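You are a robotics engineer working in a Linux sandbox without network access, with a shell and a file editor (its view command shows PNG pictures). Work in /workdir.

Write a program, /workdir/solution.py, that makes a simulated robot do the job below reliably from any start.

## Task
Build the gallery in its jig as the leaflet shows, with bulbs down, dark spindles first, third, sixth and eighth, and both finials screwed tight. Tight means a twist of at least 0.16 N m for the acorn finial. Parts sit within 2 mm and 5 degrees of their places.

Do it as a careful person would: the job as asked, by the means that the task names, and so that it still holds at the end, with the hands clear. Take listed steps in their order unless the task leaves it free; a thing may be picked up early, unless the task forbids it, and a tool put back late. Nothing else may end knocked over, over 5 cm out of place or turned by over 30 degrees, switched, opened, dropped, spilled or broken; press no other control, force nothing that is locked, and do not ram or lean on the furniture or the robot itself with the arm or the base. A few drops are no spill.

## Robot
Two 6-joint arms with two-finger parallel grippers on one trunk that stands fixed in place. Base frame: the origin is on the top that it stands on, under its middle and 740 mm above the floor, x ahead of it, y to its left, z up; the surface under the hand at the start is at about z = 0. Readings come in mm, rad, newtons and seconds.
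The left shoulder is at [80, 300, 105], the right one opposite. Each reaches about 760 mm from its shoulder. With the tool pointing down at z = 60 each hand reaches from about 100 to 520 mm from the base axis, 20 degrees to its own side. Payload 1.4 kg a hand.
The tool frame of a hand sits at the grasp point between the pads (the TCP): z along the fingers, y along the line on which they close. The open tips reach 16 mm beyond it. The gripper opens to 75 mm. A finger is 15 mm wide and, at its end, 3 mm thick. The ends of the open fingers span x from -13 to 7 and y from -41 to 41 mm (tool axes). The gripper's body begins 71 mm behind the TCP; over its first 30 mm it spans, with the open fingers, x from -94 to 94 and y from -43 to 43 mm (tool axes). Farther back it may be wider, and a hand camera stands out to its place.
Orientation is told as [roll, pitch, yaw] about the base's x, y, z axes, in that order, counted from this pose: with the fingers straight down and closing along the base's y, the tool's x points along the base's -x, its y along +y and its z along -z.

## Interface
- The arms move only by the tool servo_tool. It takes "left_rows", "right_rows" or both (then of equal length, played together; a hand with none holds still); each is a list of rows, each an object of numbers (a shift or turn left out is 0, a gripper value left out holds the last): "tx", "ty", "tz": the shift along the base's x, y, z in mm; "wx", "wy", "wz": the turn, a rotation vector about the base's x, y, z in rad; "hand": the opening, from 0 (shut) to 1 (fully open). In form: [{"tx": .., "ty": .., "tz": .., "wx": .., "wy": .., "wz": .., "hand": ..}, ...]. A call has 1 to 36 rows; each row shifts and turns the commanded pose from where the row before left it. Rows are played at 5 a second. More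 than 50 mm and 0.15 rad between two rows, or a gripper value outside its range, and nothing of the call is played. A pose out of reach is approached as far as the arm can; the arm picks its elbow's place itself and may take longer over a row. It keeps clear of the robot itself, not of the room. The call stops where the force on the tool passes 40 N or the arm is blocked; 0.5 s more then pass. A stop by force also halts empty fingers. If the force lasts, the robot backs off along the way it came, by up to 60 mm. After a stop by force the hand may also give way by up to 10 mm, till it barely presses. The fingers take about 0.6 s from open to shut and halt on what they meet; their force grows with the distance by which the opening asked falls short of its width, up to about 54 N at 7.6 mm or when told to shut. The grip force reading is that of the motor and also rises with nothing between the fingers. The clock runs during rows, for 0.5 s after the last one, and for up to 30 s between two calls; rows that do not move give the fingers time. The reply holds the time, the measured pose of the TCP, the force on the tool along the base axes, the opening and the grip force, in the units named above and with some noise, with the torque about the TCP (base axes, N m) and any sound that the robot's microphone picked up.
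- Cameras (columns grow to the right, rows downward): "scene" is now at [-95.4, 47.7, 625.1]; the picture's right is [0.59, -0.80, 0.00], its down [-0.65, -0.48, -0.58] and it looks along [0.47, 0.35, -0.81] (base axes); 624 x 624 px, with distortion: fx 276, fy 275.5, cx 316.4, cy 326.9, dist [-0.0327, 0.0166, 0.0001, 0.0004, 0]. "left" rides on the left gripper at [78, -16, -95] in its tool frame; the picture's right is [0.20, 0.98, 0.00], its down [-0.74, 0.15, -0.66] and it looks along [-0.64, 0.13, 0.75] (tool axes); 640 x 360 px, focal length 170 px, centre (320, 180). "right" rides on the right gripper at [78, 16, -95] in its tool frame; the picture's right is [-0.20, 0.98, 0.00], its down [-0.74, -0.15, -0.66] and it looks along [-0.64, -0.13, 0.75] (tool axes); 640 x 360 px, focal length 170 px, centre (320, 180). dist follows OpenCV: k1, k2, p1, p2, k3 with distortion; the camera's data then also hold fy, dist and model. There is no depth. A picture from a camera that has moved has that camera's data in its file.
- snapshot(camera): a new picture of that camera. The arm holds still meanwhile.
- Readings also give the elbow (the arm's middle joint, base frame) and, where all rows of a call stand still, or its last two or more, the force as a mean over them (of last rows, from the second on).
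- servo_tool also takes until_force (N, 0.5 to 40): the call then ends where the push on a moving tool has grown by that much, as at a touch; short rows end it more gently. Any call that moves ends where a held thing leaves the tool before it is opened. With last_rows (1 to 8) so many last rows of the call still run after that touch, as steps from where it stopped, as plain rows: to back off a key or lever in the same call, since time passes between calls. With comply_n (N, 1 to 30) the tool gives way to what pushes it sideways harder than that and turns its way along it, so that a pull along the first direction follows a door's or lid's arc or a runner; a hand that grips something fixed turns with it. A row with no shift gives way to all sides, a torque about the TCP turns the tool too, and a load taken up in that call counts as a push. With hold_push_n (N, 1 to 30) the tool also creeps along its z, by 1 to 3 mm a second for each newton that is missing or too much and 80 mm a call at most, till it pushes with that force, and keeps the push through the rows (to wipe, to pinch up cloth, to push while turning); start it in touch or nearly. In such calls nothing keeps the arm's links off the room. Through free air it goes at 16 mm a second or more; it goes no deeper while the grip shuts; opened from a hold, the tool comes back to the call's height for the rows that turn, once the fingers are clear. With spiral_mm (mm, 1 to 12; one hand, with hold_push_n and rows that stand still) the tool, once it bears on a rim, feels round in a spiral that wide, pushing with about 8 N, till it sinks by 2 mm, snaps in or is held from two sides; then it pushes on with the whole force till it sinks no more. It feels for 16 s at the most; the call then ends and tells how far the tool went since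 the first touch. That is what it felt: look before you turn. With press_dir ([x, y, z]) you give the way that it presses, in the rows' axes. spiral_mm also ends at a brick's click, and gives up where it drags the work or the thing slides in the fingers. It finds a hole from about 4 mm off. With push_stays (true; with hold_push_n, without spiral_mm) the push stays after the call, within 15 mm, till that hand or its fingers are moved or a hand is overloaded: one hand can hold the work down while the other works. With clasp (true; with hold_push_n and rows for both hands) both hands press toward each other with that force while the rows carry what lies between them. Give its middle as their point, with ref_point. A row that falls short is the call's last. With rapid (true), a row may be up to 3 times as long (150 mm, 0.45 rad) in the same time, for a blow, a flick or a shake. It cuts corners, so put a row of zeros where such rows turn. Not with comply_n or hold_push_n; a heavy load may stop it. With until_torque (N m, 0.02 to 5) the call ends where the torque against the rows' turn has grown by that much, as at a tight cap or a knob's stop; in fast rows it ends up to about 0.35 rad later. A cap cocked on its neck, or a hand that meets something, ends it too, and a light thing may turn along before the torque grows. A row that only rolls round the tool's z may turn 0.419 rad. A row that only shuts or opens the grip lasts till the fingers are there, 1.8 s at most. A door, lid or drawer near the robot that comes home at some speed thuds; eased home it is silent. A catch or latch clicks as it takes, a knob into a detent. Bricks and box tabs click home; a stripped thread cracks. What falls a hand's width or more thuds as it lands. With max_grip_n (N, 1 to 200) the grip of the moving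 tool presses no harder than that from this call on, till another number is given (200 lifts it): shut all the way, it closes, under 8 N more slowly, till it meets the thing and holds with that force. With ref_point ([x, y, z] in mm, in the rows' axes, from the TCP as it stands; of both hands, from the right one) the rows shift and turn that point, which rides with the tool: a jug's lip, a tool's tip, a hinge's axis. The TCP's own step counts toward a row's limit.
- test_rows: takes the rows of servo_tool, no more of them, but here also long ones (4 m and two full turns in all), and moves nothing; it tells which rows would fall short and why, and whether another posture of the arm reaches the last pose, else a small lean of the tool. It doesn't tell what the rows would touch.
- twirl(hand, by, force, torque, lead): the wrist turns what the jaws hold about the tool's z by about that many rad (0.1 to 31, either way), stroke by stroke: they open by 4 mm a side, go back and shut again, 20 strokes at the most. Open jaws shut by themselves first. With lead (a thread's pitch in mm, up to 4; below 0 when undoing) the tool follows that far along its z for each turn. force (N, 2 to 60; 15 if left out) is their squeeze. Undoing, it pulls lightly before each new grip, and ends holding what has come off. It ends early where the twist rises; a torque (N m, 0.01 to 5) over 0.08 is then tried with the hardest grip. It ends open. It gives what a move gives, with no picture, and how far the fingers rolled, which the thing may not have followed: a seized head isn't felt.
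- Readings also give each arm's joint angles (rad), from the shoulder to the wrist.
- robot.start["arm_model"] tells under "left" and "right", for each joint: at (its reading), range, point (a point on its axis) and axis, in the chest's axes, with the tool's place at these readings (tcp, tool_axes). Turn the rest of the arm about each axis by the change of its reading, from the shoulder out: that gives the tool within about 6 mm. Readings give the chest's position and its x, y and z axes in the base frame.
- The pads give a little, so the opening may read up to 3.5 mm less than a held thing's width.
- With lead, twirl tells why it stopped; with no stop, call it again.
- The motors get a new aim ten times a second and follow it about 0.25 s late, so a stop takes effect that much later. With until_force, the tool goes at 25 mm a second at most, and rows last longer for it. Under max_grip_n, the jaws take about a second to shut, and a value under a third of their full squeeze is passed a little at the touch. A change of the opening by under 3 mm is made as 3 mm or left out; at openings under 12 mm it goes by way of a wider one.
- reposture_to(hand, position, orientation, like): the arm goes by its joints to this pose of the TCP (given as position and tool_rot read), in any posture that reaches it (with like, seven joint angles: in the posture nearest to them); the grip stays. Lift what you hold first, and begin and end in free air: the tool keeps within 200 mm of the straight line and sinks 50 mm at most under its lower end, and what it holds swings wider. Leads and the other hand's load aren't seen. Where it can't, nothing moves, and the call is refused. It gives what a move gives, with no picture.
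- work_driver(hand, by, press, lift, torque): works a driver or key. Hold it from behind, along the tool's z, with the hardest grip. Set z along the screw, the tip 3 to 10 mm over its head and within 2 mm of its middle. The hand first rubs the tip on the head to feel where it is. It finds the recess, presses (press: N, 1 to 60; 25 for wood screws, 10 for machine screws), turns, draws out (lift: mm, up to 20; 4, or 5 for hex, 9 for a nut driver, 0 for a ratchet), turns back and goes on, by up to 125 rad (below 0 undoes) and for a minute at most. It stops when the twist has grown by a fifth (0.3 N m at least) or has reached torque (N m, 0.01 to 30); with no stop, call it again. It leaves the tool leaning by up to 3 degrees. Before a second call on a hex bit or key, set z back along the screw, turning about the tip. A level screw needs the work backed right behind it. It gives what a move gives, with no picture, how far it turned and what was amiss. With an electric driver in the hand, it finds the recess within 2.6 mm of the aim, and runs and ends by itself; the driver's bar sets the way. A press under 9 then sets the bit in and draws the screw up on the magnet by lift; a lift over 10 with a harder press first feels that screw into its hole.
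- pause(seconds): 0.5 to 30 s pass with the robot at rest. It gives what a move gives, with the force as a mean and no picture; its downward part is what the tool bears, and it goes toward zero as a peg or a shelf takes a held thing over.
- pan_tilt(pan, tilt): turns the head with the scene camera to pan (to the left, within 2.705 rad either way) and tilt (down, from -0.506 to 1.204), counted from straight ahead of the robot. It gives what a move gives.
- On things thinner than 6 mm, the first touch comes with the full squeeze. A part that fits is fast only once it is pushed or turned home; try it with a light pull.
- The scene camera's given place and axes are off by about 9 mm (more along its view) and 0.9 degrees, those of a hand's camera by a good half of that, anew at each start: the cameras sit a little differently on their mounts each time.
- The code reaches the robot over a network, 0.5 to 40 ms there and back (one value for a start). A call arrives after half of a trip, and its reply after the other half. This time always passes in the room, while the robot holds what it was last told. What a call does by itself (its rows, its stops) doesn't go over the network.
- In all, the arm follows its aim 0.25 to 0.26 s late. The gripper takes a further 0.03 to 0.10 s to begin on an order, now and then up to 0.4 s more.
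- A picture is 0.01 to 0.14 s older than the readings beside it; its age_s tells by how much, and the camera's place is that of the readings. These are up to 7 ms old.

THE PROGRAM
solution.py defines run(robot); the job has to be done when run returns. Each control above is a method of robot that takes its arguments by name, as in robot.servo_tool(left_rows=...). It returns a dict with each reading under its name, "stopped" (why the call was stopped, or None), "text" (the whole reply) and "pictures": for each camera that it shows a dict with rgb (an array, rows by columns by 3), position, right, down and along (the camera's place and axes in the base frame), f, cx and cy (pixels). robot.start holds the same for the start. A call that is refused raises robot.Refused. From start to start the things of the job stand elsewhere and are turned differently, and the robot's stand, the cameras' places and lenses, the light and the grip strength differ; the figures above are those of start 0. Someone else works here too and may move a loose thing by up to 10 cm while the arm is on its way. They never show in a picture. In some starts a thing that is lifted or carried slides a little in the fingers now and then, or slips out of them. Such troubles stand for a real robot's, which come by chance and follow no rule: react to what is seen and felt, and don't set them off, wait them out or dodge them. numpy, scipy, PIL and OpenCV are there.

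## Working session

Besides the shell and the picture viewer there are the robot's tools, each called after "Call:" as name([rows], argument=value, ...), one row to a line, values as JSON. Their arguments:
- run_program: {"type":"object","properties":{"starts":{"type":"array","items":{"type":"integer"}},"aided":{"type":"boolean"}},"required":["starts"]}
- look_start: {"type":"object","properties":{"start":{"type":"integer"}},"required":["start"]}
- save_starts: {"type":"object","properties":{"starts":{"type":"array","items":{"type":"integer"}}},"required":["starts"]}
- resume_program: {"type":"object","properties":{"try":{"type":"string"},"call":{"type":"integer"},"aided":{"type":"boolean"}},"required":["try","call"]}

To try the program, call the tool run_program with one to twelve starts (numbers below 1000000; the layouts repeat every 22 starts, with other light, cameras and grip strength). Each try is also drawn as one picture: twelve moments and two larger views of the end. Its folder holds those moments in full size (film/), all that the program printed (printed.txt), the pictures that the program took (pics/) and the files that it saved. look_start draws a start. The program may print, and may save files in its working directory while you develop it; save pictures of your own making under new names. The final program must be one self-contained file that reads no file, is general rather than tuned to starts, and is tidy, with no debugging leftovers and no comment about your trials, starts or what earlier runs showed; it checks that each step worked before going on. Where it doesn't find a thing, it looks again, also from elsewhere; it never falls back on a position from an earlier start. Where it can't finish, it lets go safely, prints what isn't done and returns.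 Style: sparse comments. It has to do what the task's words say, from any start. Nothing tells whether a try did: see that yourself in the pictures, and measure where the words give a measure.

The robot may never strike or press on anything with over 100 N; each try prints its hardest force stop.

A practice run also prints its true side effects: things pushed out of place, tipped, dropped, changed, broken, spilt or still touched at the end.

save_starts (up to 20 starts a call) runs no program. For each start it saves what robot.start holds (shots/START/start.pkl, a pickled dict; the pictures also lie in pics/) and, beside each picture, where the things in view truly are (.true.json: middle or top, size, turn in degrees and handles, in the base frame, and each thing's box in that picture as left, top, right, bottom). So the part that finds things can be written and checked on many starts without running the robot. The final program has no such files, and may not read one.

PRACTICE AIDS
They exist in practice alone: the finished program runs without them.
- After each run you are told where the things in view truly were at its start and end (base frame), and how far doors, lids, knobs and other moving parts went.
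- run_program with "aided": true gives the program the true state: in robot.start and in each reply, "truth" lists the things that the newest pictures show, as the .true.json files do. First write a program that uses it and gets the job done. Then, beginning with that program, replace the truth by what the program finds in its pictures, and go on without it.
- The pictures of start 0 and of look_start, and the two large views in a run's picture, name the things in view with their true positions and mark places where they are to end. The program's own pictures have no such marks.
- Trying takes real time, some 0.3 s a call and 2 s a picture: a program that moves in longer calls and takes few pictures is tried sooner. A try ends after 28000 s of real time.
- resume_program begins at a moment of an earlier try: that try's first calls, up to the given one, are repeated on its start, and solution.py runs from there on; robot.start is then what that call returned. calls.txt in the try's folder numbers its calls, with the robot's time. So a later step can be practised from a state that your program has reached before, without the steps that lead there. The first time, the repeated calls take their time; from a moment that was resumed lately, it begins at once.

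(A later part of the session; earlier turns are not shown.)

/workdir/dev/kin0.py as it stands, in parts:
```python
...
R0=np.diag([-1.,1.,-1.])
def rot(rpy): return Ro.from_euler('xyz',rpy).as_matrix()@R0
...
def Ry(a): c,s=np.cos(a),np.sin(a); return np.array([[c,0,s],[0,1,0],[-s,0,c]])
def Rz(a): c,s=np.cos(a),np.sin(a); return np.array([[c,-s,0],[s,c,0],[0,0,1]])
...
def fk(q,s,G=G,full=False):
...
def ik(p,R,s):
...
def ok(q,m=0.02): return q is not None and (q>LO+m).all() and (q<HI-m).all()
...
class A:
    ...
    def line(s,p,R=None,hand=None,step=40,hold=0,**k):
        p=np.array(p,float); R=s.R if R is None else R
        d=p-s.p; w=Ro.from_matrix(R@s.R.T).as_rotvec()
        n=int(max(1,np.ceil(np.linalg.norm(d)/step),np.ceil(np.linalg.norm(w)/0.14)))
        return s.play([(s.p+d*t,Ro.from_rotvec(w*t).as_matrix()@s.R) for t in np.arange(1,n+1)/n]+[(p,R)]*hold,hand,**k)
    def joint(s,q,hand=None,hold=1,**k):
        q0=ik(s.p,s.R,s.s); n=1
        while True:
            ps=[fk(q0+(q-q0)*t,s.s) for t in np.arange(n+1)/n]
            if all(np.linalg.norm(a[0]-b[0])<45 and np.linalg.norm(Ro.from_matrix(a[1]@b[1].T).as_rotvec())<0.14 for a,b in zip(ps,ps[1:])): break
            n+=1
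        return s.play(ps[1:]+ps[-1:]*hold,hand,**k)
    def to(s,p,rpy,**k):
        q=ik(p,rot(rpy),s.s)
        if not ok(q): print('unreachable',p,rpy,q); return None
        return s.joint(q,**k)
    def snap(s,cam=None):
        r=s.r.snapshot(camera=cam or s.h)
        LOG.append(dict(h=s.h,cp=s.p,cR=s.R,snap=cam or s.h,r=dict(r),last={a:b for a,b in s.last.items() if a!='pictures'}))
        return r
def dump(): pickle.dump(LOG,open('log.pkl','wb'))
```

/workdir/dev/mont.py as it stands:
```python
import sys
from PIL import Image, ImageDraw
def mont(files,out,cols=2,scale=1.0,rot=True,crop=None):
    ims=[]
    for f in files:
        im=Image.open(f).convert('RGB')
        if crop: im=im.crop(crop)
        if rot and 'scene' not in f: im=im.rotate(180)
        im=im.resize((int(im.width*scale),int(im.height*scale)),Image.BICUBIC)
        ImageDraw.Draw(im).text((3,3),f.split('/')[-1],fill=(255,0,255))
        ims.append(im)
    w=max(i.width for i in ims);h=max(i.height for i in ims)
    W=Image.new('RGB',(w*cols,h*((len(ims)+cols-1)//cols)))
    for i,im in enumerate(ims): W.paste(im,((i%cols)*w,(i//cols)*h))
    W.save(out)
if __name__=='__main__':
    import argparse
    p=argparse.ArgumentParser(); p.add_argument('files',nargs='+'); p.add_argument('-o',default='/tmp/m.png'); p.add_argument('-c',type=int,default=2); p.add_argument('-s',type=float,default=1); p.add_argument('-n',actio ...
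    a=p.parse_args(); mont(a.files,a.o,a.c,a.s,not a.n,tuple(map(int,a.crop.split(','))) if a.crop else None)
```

```bash
cd /workdir; cat >> dev/kin0.py <<'EOF'
def ori(az,tilt,roll=0): return Rz(az)@Ry(-tilt)@Rz(roll)@R0
def pose_to(a,p,R,**k):
    q=ik(p,R,a.s)
    if not ok(q): print('unreachable',p,q); return None
    return a.joint(q,**k)
EOF
cat dev/kin0.py > solution.py; cat >> solution.py <<'EOF'
def run(robot):
    a=A(robot,'left'); b=A(robot,'right'); rng=np.random.default_rng(1)
    T={t['name']:t for t in robot.start['truth']}
    jx=T['gallery jig']['centre'][0]
    a.to([350,300,200],[0,-0.45,0]); b.to([350,-300,250],[0,-0.6,0])
    if jx>300:
        pose_to(b,[350,-30,330],ori(1.2,0.85,0.3))
        for roll,hand in ((0,1),(0,0.3),(0.8,0.3),(1.57,0.3),(1.57,1),(-1.57,1)):
            pose_to(a,[350,70,190],ori(-0.6,0.35,roll+0.6 if abs(roll+0.6)<2 else 2.0),hand=hand,hold=3); a.snap('right'); a.snap()
        a.to([350,300,200],[0,-0.45,0],hand=1); b.to([350,-300,250],[0,-0.6,0])
    for w in (0,0.1,0.2,0.3,0.45,0.6,0.8,1):
        a.line(a.p,hand=w,hold=3); a.snap()
    n=0; last=None
    cands=[]
    while len(cands)<45:
        az=rng.uniform(-0.9,1.3); r=rng.uniform(170,480); z=rng.uniform(150,260) if rng.random()<0.7 else rng.uniform(135,150)
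        p=np.array([60+r*np.cos(az),300+r*np.sin(az),z])
        R=ori(az+rng.uniform(-1,1),rng.uniform(0,0.55),rng.uniform(-1.8,1.8))
        q=ik(p,R,1)
        if p[0]>jx+90 or not ok(q,0.05) or (p+R@[78,-16,-95])[2]<190: continue
        cands.append(q)
    cands.sort(key=lambda q:q[0]+0.25*q[5])
    for q in cands:
        q0=ik(a.p,a.R,1); 
        zs=[fk(q0+(q-q0)*t,1)[0] for t in np.linspace(0,1,20)]
        if min(z[2] for z in zs)<133 or max(z[0] for z in zs)>jx+120: print('skip'); continue
        a.joint(q,hold=2); a.snap()
    pose_to(a,[150,520,330],ori(1.2,0.9))
    for pan,tilt in ((0.9,0.8),(0.3,0.95),(-0.3,0.95)):
        robot.pan_tilt(pan=pan,tilt=tilt); a.snap('scene')
    dump()
EOF
```

```text
(no output)
```

Call:
run_program(starts=[6,3], aided=true)

```text
start 6: the program ran to its end; ended at 201 s after 136 calls; force stops 0; side effects: none; picture: runs/006_start6/film.png
truly, at the start (base frame, mm): gallery jig middle [335.0, 330.0, 18.0], turned -90.0 degrees; gallery foot rail middle [335.0, 550.0, 62.0], turned 0.0 degrees; gallery top rail middle [335.0, 625.0, 17.0], turned 0.0 degrees; end post middle [218.0, 734.0, 39.0], turned -52.0 degrees; end post middle [374.0, 722.0, 39.0], turned 29.0 degrees; dark spindle middle [235.0, 90.0, 51.0], turned -90.0 degrees; dark spindle middle [290.0, 90.0, 51.0], turned -90.0 degrees; dark spindle middle [345.0, 90.0, 51.0], turned -90.0 degrees; dark spindle middle [400.0, 90.0, 51.0], turned -90.0 degrees; pale spindle middle [235.0, 15.0, 51.0], turned -90.0 degrees; pale spindle middle [290.0, 15.0, 51.0], turned -90.0 degrees; pale spindle middle [345.0, 15.0, 51.0], turned -90.0 degrees; pale spindle middle [400.0, 15.0, 51.0], turned -90.0 degrees; acorn finial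 middle [528.0, 743.0, 14.0], turned -70.0 degrees; acorn finial middle [450.0, 705.0, 25.0], turned -180.0 degrees; gallery leaflet middle [627.0, 411.0, 133.0], turned -89.0 degrees
truly, at the end (base frame, mm): gallery jig middle [335.0, 330.0, 18.0], turned -90.0 degrees; gallery foot rail middle [335.0, 550.0, 62.0], turned 0.0 degrees; gallery top rail middle [335.0, 625.0, 17.0], turned 0.0 degrees; dark spindle middle [235.0, 90.0, 51.0], turned -90.0 degrees; dark spindle middle [290.0, 90.0, 51.0], turned -90.0 degrees; dark spindle middle [345.0, 90.0, 51.0], turned -90.0 degrees; dark spindle middle [400.0, 90.0, 51.0], turned -90.0 degrees; pale spindle middle [235.0, 15.0, 51.0], turned -90.0 degrees; pale spindle middle [290.0, 15.0, 51.0], turned -90.0 degrees; pale spindle middle [345.0, 15.0, 51.0], turned -90.0 degrees; pale spindle middle [400.0, 15.0, 51.0], turned -90.0 degrees; vice jaw middle [133.0, -530.0, 210.0], slid to -0.0 (shut 0.0, open 80.0); vice screw bar middle [58.0, -530.0, 186.0], turned to -0.0 degrees (shut 0.0, open 200.0); left gallery parts board middle [335.0, 645.0, 5.0], turned -90.0 degrees; right gallery parts board middle [335.0, 15.0, 11.0], turned -90.0 degrees
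truly, parts that move: vice jaw slides from 0 (shut) to 80 (open) mm: -0 at the start, -0 to -0 on the way, -0 at the end; vice screw bar turns from 0 (shut) to 200 (open) degrees: -0 at the start, -0 to -0 on the way, -0 at the end

start 3: the program ran to its end; ended at 152 s after 115 calls; force stops 0; side effects: none; picture: runs/006_start3/film.png
truly, at the start (base frame, mm): gallery jig middle [235.0, 330.0, 18.0], turned -90.0 degrees; gallery foot rail middle [235.0, 550.0, 62.0], turned 0.0 degrees; gallery top rail middle [235.0, 625.0, 17.0], turned 0.0 degrees; end post middle [106.0, 746.0, 39.0], turned -26.0 degrees; end post middle [205.0, 762.0, 39.0], turned -96.0 degrees; dark spindle middle [148.0, 89.0, 51.0], turned -90.0 degrees; dark spindle middle [203.0, 88.0, 51.0], turned -90.0 degrees; dark spindle middle [258.0, 88.0, 51.0], turned -90.0 degrees; dark spindle middle [313.0, 88.0, 51.0], turned -90.0 degrees; pale spindle middle [147.0, 14.0, 51.0], turned -90.0 degrees; pale spindle middle [202.0, 13.0, 51.0], turned -90.0 degrees; pale spindle middle [257.0, 13.0, 51.0], turned -90.0 degrees; pale spindle middle [312.0, 13.0, 51.0], turned -90.0 degrees; acorn finial middle [349.0, 750.0, 25.0], turned -46.0 degrees; acorn finial middle [388.0, 677.0, 25.0], turned 133.0 degrees; gallery leaflet middle [525.0, 330.0, 133.0], turned -90.0 degrees
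truly, at the end (base frame, mm): gallery jig middle [235.0, 330.0, 18.0], turned -90.0 degrees; gallery foot rail middle [235.0, 550.0, 62.0], turned 0.0 degrees; dark spindle middle [148.0, 89.0, 51.0], turned -90.0 degrees; dark spindle middle [203.0, 88.0, 51.0], turned -90.0 degrees; dark spindle middle [258.0, 88.0, 51.0], turned -90.0 degrees; dark spindle middle [313.0, 88.0, 51.0], turned -90.0 degrees; pale spindle middle [147.0, 14.0, 51.0], turned -90.0 degrees; pale spindle middle [202.0, 13.0, 51.0], turned -90.0 degrees; pale spindle middle [257.0, 13.0, 51.0], turned -90.0 degrees; pale spindle middle [312.0, 13.0, 51.0], turned -90.0 degrees; left gallery parts board middle [235.0, 645.0, 5.0], turned -90.0 degrees; vice jaw middle [33.0, -530.0, 210.0], slid to -0.0 (shut 0.0, open 80.0); right gallery parts board middle [247.0, 13.0, 11.0], turned -90.0 degrees
truly, parts that move: vice jaw slides from 0 (shut) to 80 (open) mm: -0 at the start, -0 to -0 on the way, -0 at the end
```

```bash
cd /workdir/runs/006_start6; cat printed.txt | head; ls pics/*.png | tr '\n' ' '; cd pics; python3 /workdir/dev/mont.py $(ls *_right.png | tail -n +2) -s 1.2
```

```text
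pics/000_left.png pics/000_right.png pics/000_scene.png pics/006_right.png pics/007_left.png pics/009_right.png pics/010_left.png pics/013_right.png pics/014_left.png pics/016_right.png pics/017_left.png pics/019_right.png pics/020_left.png pics/023_right.png pics/024_left.png pics/029_left.png pics/031_left.png pics/033_left.png pics/036_left.png pics/038_left.png pics/040_left.png pics/042_left.png pics/045_left.png pics/047_left.png pics/050_left.png pics/052_left.png pics/054_left.png pics/057_left.png pics/059_left.png pics/062_left.png pics/064_left.png pics/067_left.png pics/069_left.png pics/071_left.png pics/074_left.png pics/076_left.png pics/079_left.png pics/082_left.png pics/084_left.png pics/087_left.png pics/089_left.png pics/092_left.png pics/094_left.png pics/097_left.png pics/099_left.png pics/102_left.png pics/104_left.png pics/107_left.png pics/109_left.png pics/111_left.png pics/114_left.png pics/116_left.png pics/119_left.png pics/121_left.png pics/124_left.png pics/126_left.png pics/128_left.png pics/130_left.png pics/133_left.png pics/135_left.png pics/138_left.png pics/140_left.png pics/142_left.png pics/145_left.png pics/147_left.png pics/149_left.png pics/151_left.png pics/154_left.png pics/157_scene.png pics/159_scene.png pics/161_scene.png 
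```

View /tmp/m.png

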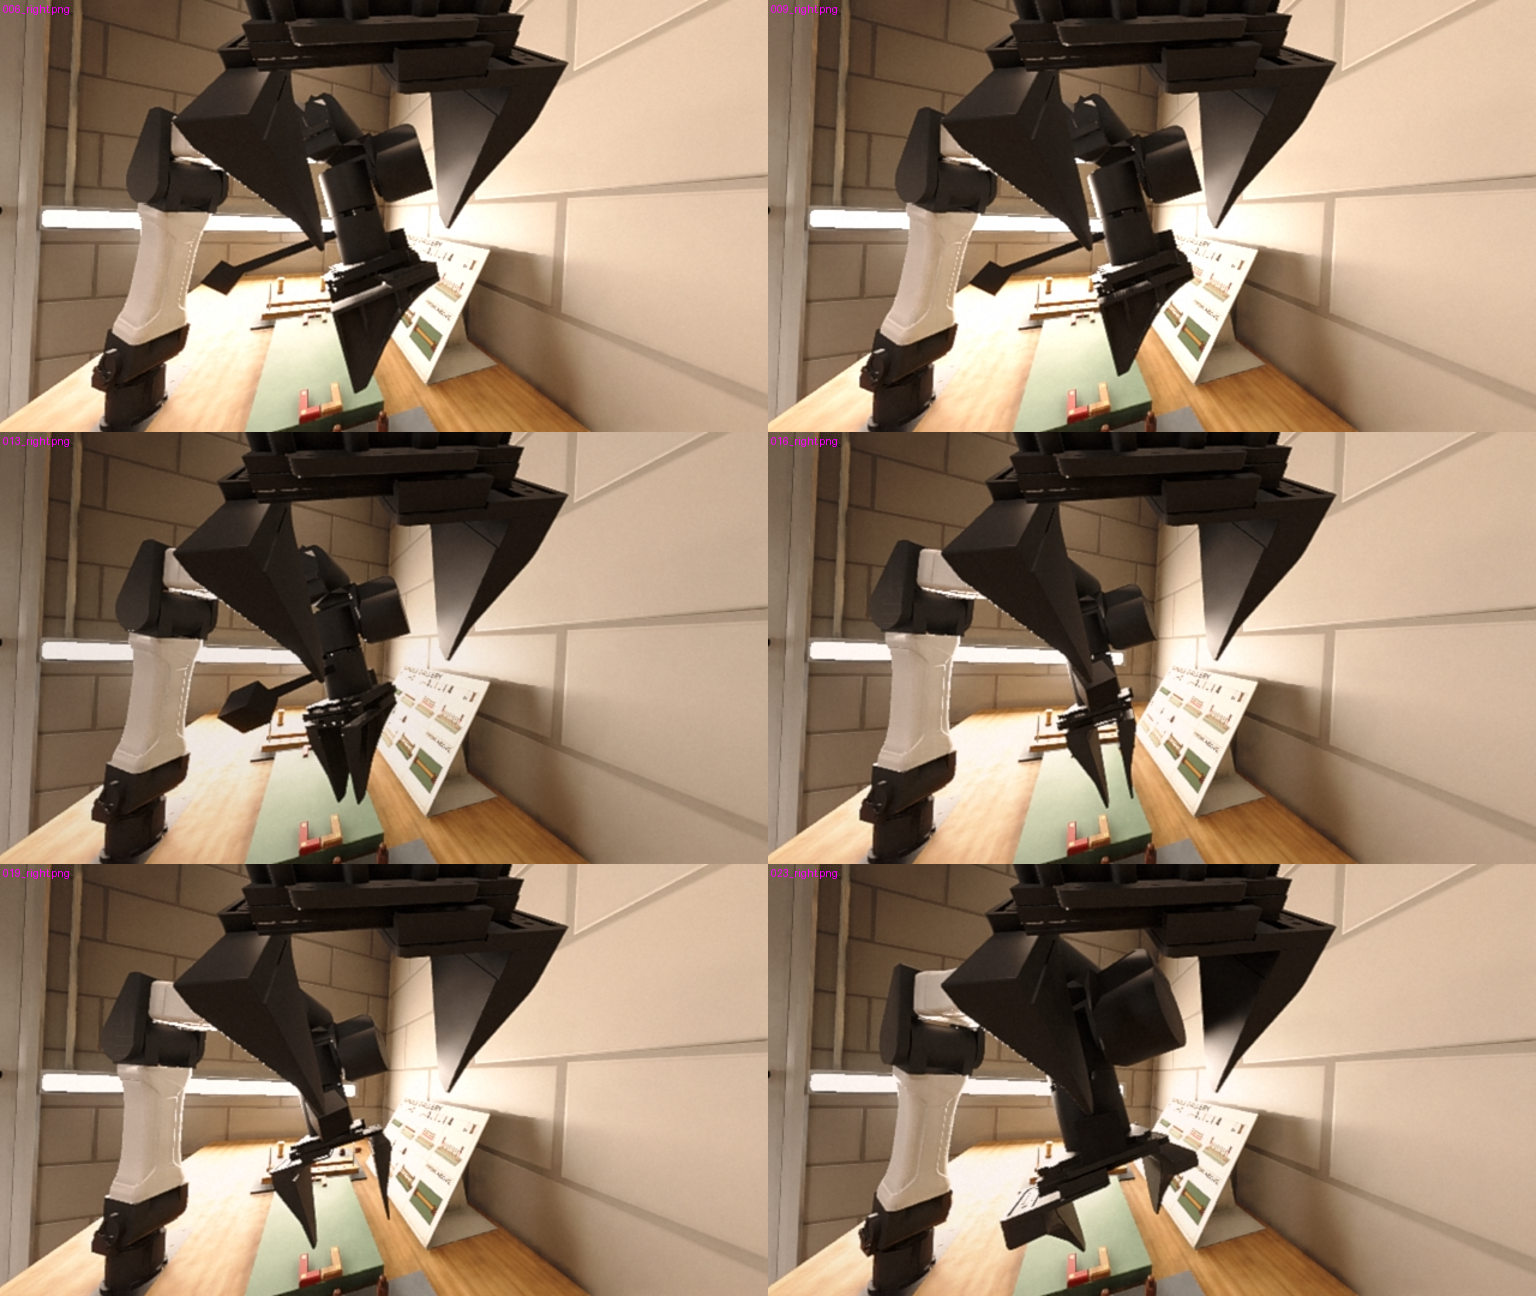

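```bash
cd /workdir/runs/006_start6/pics; python3 /workdir/dev/mont.py $(ls *_left.png | tail -n 45 | awk 'NR%2==1' | head -20) -s 0.7 -c 4
```

```text
(no output)
```

View /tmp/m.png

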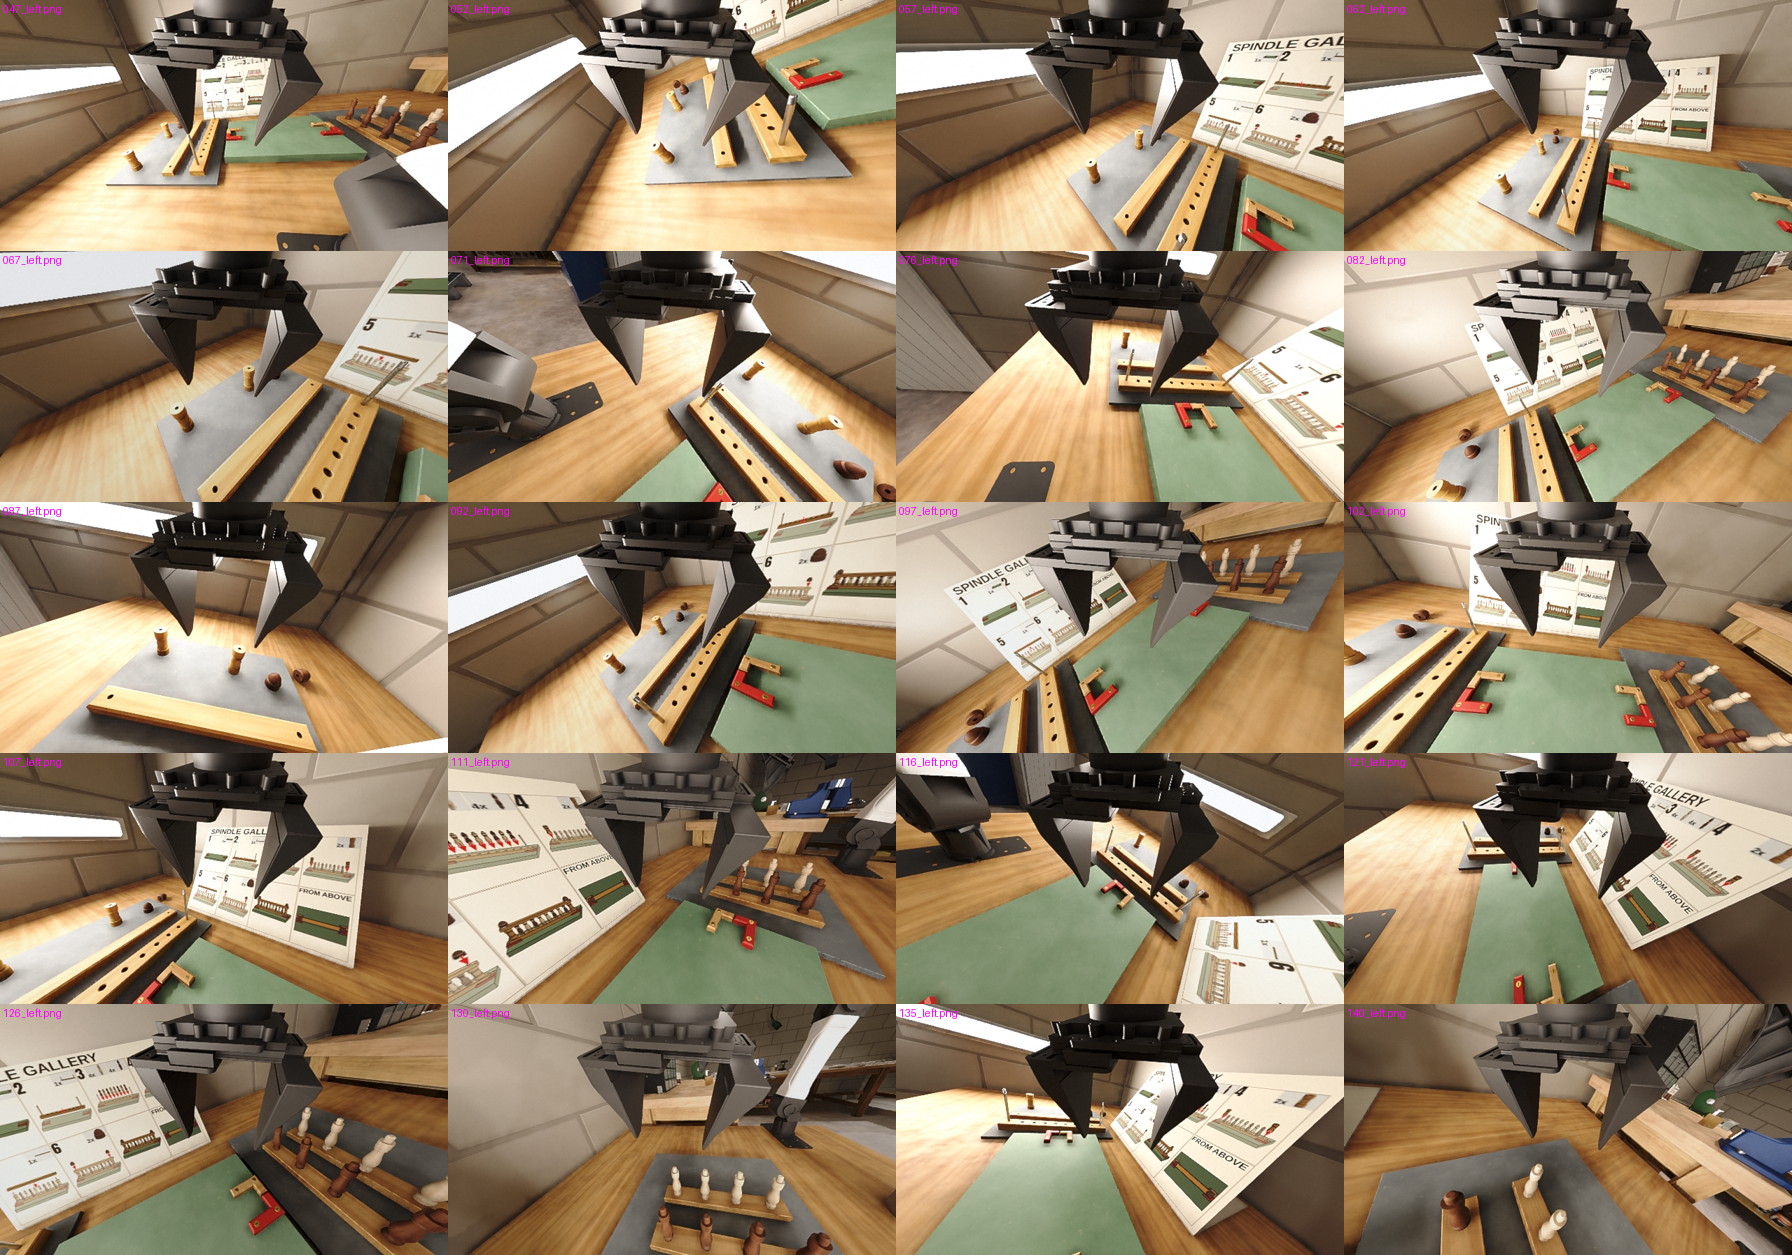

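```bash
cd /workdir; cat > dev/zoom.py <<'EOF'
import sys, numpy as np, cv2
def zoom(im,box,k,gamma=1.0,grid=10):
    x0,y0,x1,y1=box
    z=cv2.resize(im[y0:y1,x0:x1],None,fx=k,fy=k,interpolation=cv2.INTER_CUBIC)
    z=(255*(z/255.)**gamma).astype(np.uint8).copy()
    for x in range((x0+grid-1)//grid*grid,x1,grid):
        X=int((x-x0+.5)*k); cv2.line(z,(X,0),(X,6),(0,255,255),1)
        if x%(2*grid)==0: cv2.putText(z,str(x),(X-10,18),0,0.35,(0,255,255))
        for y in range((y0+grid-1)//grid*grid,y1,grid): z[int((y-y0+.5)*k),X]=(0,255,255)
    for y in range((y0+grid-1)//grid*grid,y1,grid):
        Y=int((y-y0+.5)*k); cv2.line(z,(0,Y),(6,Y),(0,255,255),1)
        if y%(2*grid)==0: cv2.putText(z,str(y),(8,Y+4),0,0.35,(0,255,255))
    return z
EOF
cat > /tmp/t.py <<'EOF'
import sys; sys.path.insert(0,'/workdir/dev')
from kin0 import *; from zoom import *
L=pickle.load(open('/workdir/runs/006_start6/log.pkl','rb'))
S=[e for e in L if e.get('snap')=='left']
print(S[0]['r'].keys())
print([e['last']['left_grip_width'] for e in S[:15]])
ims=[zoom(S[i]['r']['pictures']['left']['rgb'],(160,130,460,360),3,0.55) for i in (6,9,11,13)]
cv2.imwrite('/tmp/m.png',np.vstack([np.hstack(ims[:2]),np.hstack(ims[2:])])[...,::-1])
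e=S[13]; c=e['r']['pictures']['left']; R=rot(e['last']['left_tool_rot']); p=np.array(e['last']['left_position'])
print(R.T@(c['position']-p),R.T@c['right'],R.T@c['down'],R.T@c['along'],c['f'],c['cx'],c['cy'])
EOF
python3 /tmp/t.py
```

```text
dict_keys(['stopped', 'text', 'taken', 'truth', 'pictures'])
[75.0, 23.0, 23.0, 23.0, 74.8, 74.8, 0.0, 8.0, 15.0, 22.0, 34.0, 45.0, 60.0, 75.0, 75.0]
[ 77.97865804 -15.92296845 -94.96008617] [ 2.04636274e-01  9.78832842e-01 -4.72223761e-04] [-0.73928589  0.15436329 -0.65547122] [-0.64155093  0.13441173  0.75512111] 170.2 320.0 180.0
```

View /tmp/m.png

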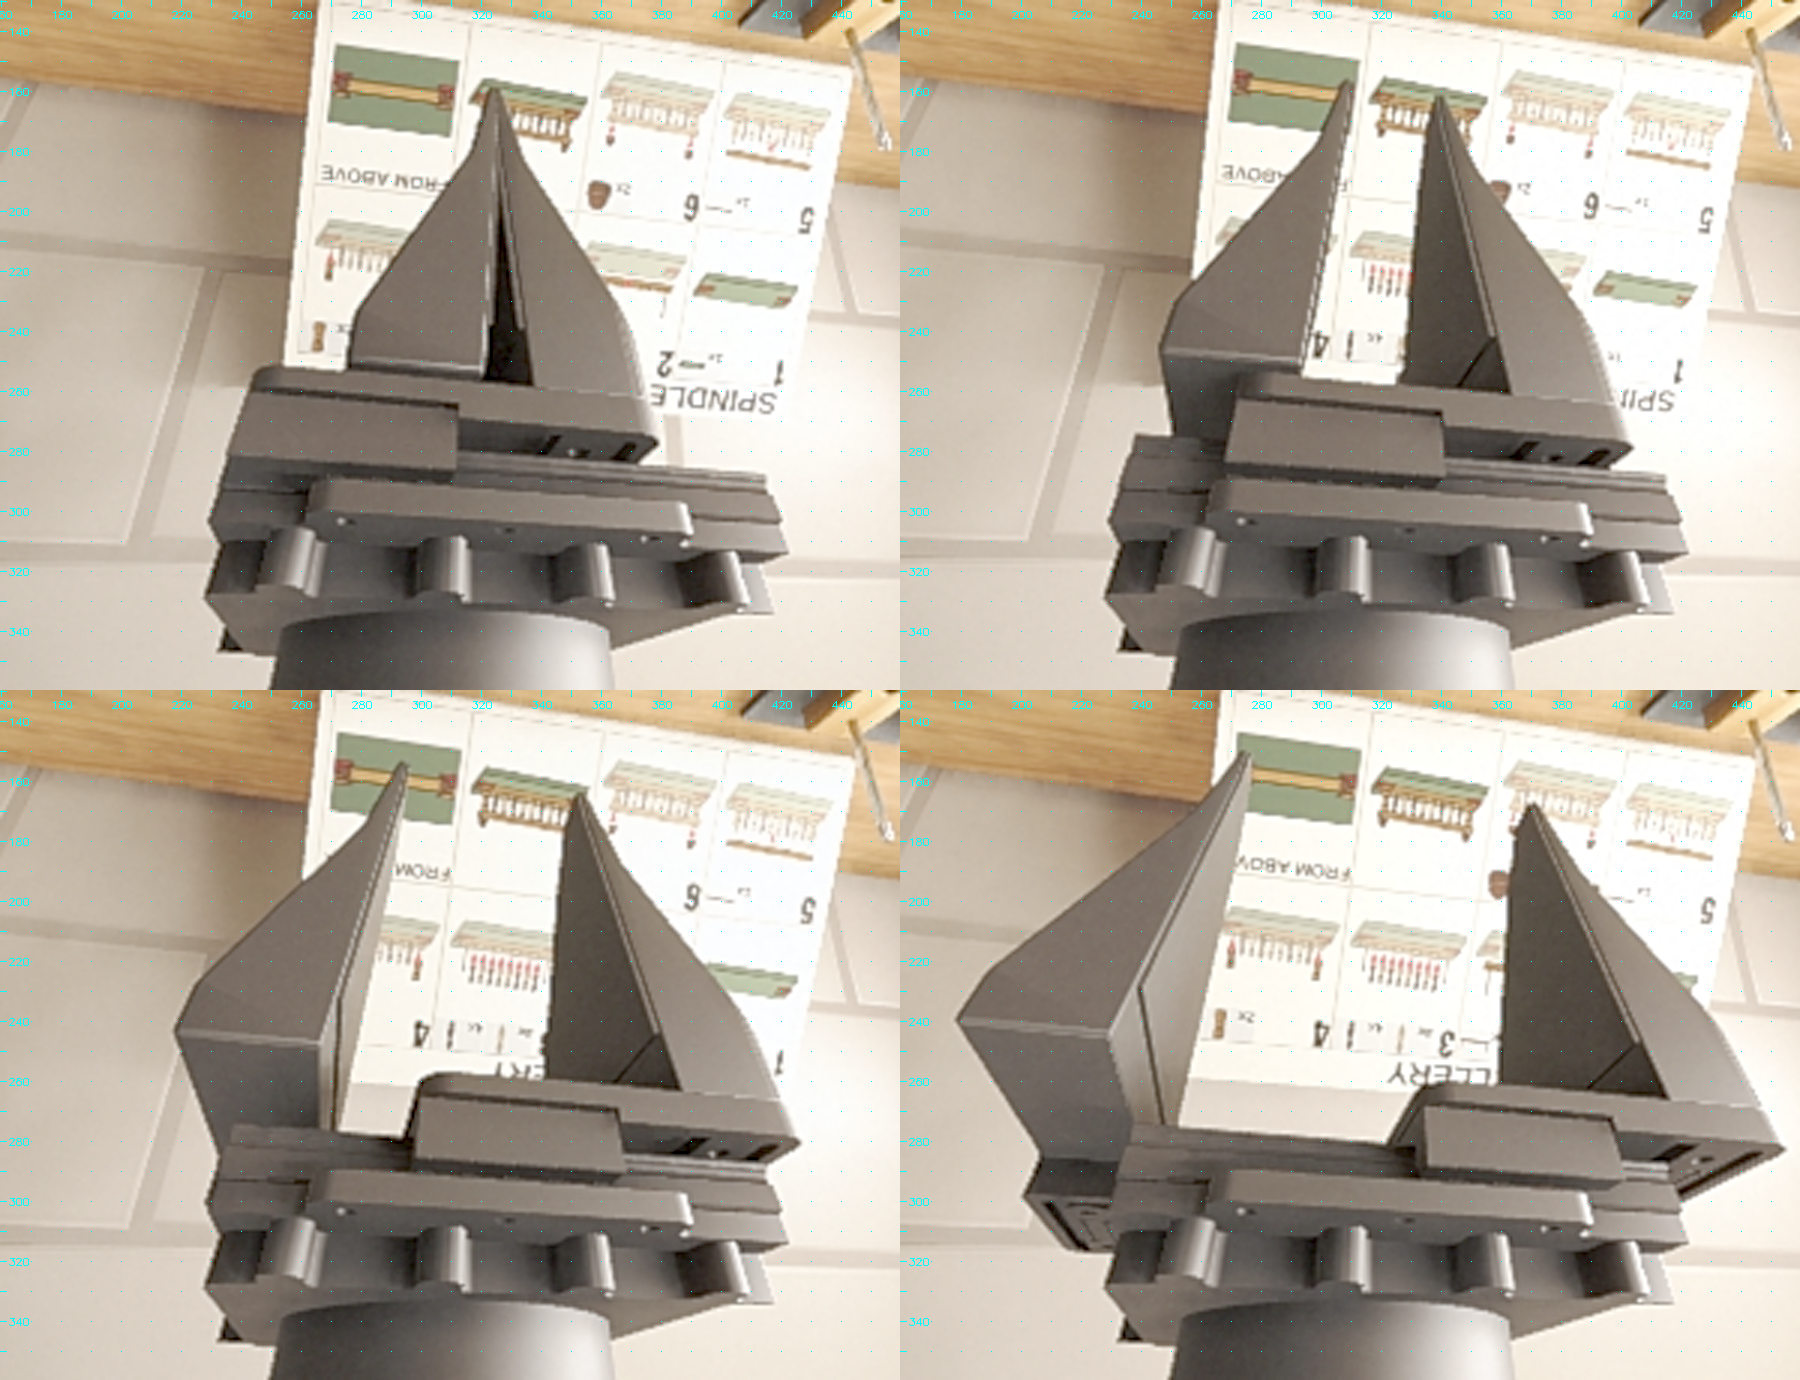

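```bash
cd /workdir; cat > /tmp/t.py <<'EOF'
import sys; sys.path.insert(0,'/workdir/dev')
from kin0 import *
from scipy.optimize import least_squares
np.set_printoptions(precision=1,suppress=True)
C=np.array([[0.2046,0.9788,0],[-0.7393,0.1544,-0.6555],[-0.6416,0.1344,0.7551]]); c0=np.array([78,-16,-95.])
W=[0,22,45,75]; off=[(0,0),(900,0),(0,690),(900,690)]
pts={'Atip':(-1,[(491,88),(1347,80),(402,762),(1248,752)]),
'Ash':(-1,[(356,310),(1175,305),(195,988),(990,972)]),
'Aout':(-1,[None,(1161,350),(175,1030),(956,1019)]),
'Ain':(-1,[(485,371),(1300,358),(320,1044),(1111,1034)]),
'Btip':(1,[(497,89),(1440,97),(580,794),(1533,803)]),
'Bbacktop':(1,[None,(1425,135),(560,830),(1508,842)]),
'Bout':(1,[(658,441),(1634,447),(802,1142),(1787,1149)]),
'Bsh':(1,[(618,308),(1588,320),(750,1012),(1722,1025)]),
'Brack':(1,[(260,367),(1245,374),(425,1076),(1422,1086)]),
'Bpadcorner':(1,[None,(1497,337),(660,1035),(1641,1043)]),
'Apadcorner':(-1,[None,None,(341,997),(1141,988)]),
'Brack2':(1,[(458,403),(1443,412),(619,1110),(1615,1119)]),
}
for k,(s,ob) in pts.items():
    def f(X):
        r=[]
        for w,o,u in zip(W,off,ob):
            if u is None: continue
            v=C@(X+[0,s*w/2,0]-c0); r+=[320+170.2*v[0]/v[2]-(160+(u[0]-o[0])/3),180+170.2*v[1]/v[2]-(130+(u[1]-o[1])/3)]
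        return r
    r=least_squares(f,[0,0,-20.]); print(k,r.x,np.abs(r.fun).max().round(2))
EOF
python3 /tmp/t.py
cat > /tmp/t2.py <<'EOF'
import sys; sys.path.insert(0,'/workdir/dev')
from kin0 import *; from zoom import *
L=pickle.load(open('/workdir/runs/006_start6/log.pkl','rb'))
S=[e for e in L if e.get('snap')=='left'][14:]
def im(i): return S[i]['r']['pictures']['left']['rgb'][::-1,::-1]
a=zoom(im(2),(440,40,640,240),4); b=zoom(im(22),(130,200,330,360),5); 
c=zoom(im(16),(170,150,470,300),4); d=zoom(im(22),(400,190,640,360),3)
W=np.zeros((1400,1920,3),np.uint8); W[:800,:800]=a; W[:800,800:1800]=b; W[800:,:1200]=c; W[800:1310,1200:]=d
cv2.imwrite('/tmp/m.png',W[...,::-1])
EOF
python3 /tmp/t2.py
```

```text
Atip [ 3.7  2.  18.5] 0.86
Ash [  5.4 -20.8 -52.2] 1.22
Aout [  4.8 -21.2 -59.1] 0.26
Ain [  7.1  -1.1 -60. ] 1.57
Btip [ 5.4  3.9 15.5] 0.46
Bbacktop [-14.2   5.8  23.2] 0.85
Bout [  5.6  25.6 -67. ] 1.1
Bsh [  9.8  22.  -49. ] 1.32
Brack [  4.1 -31.4 -61.5] 0.87
Bpadcorner [  4.    8.4 -51. ] 0.21
Apadcorner [  3.9  -0.3 -50.8] 0.35
Brack2 [  8.2  -4.1 -65.7] 1.19
```

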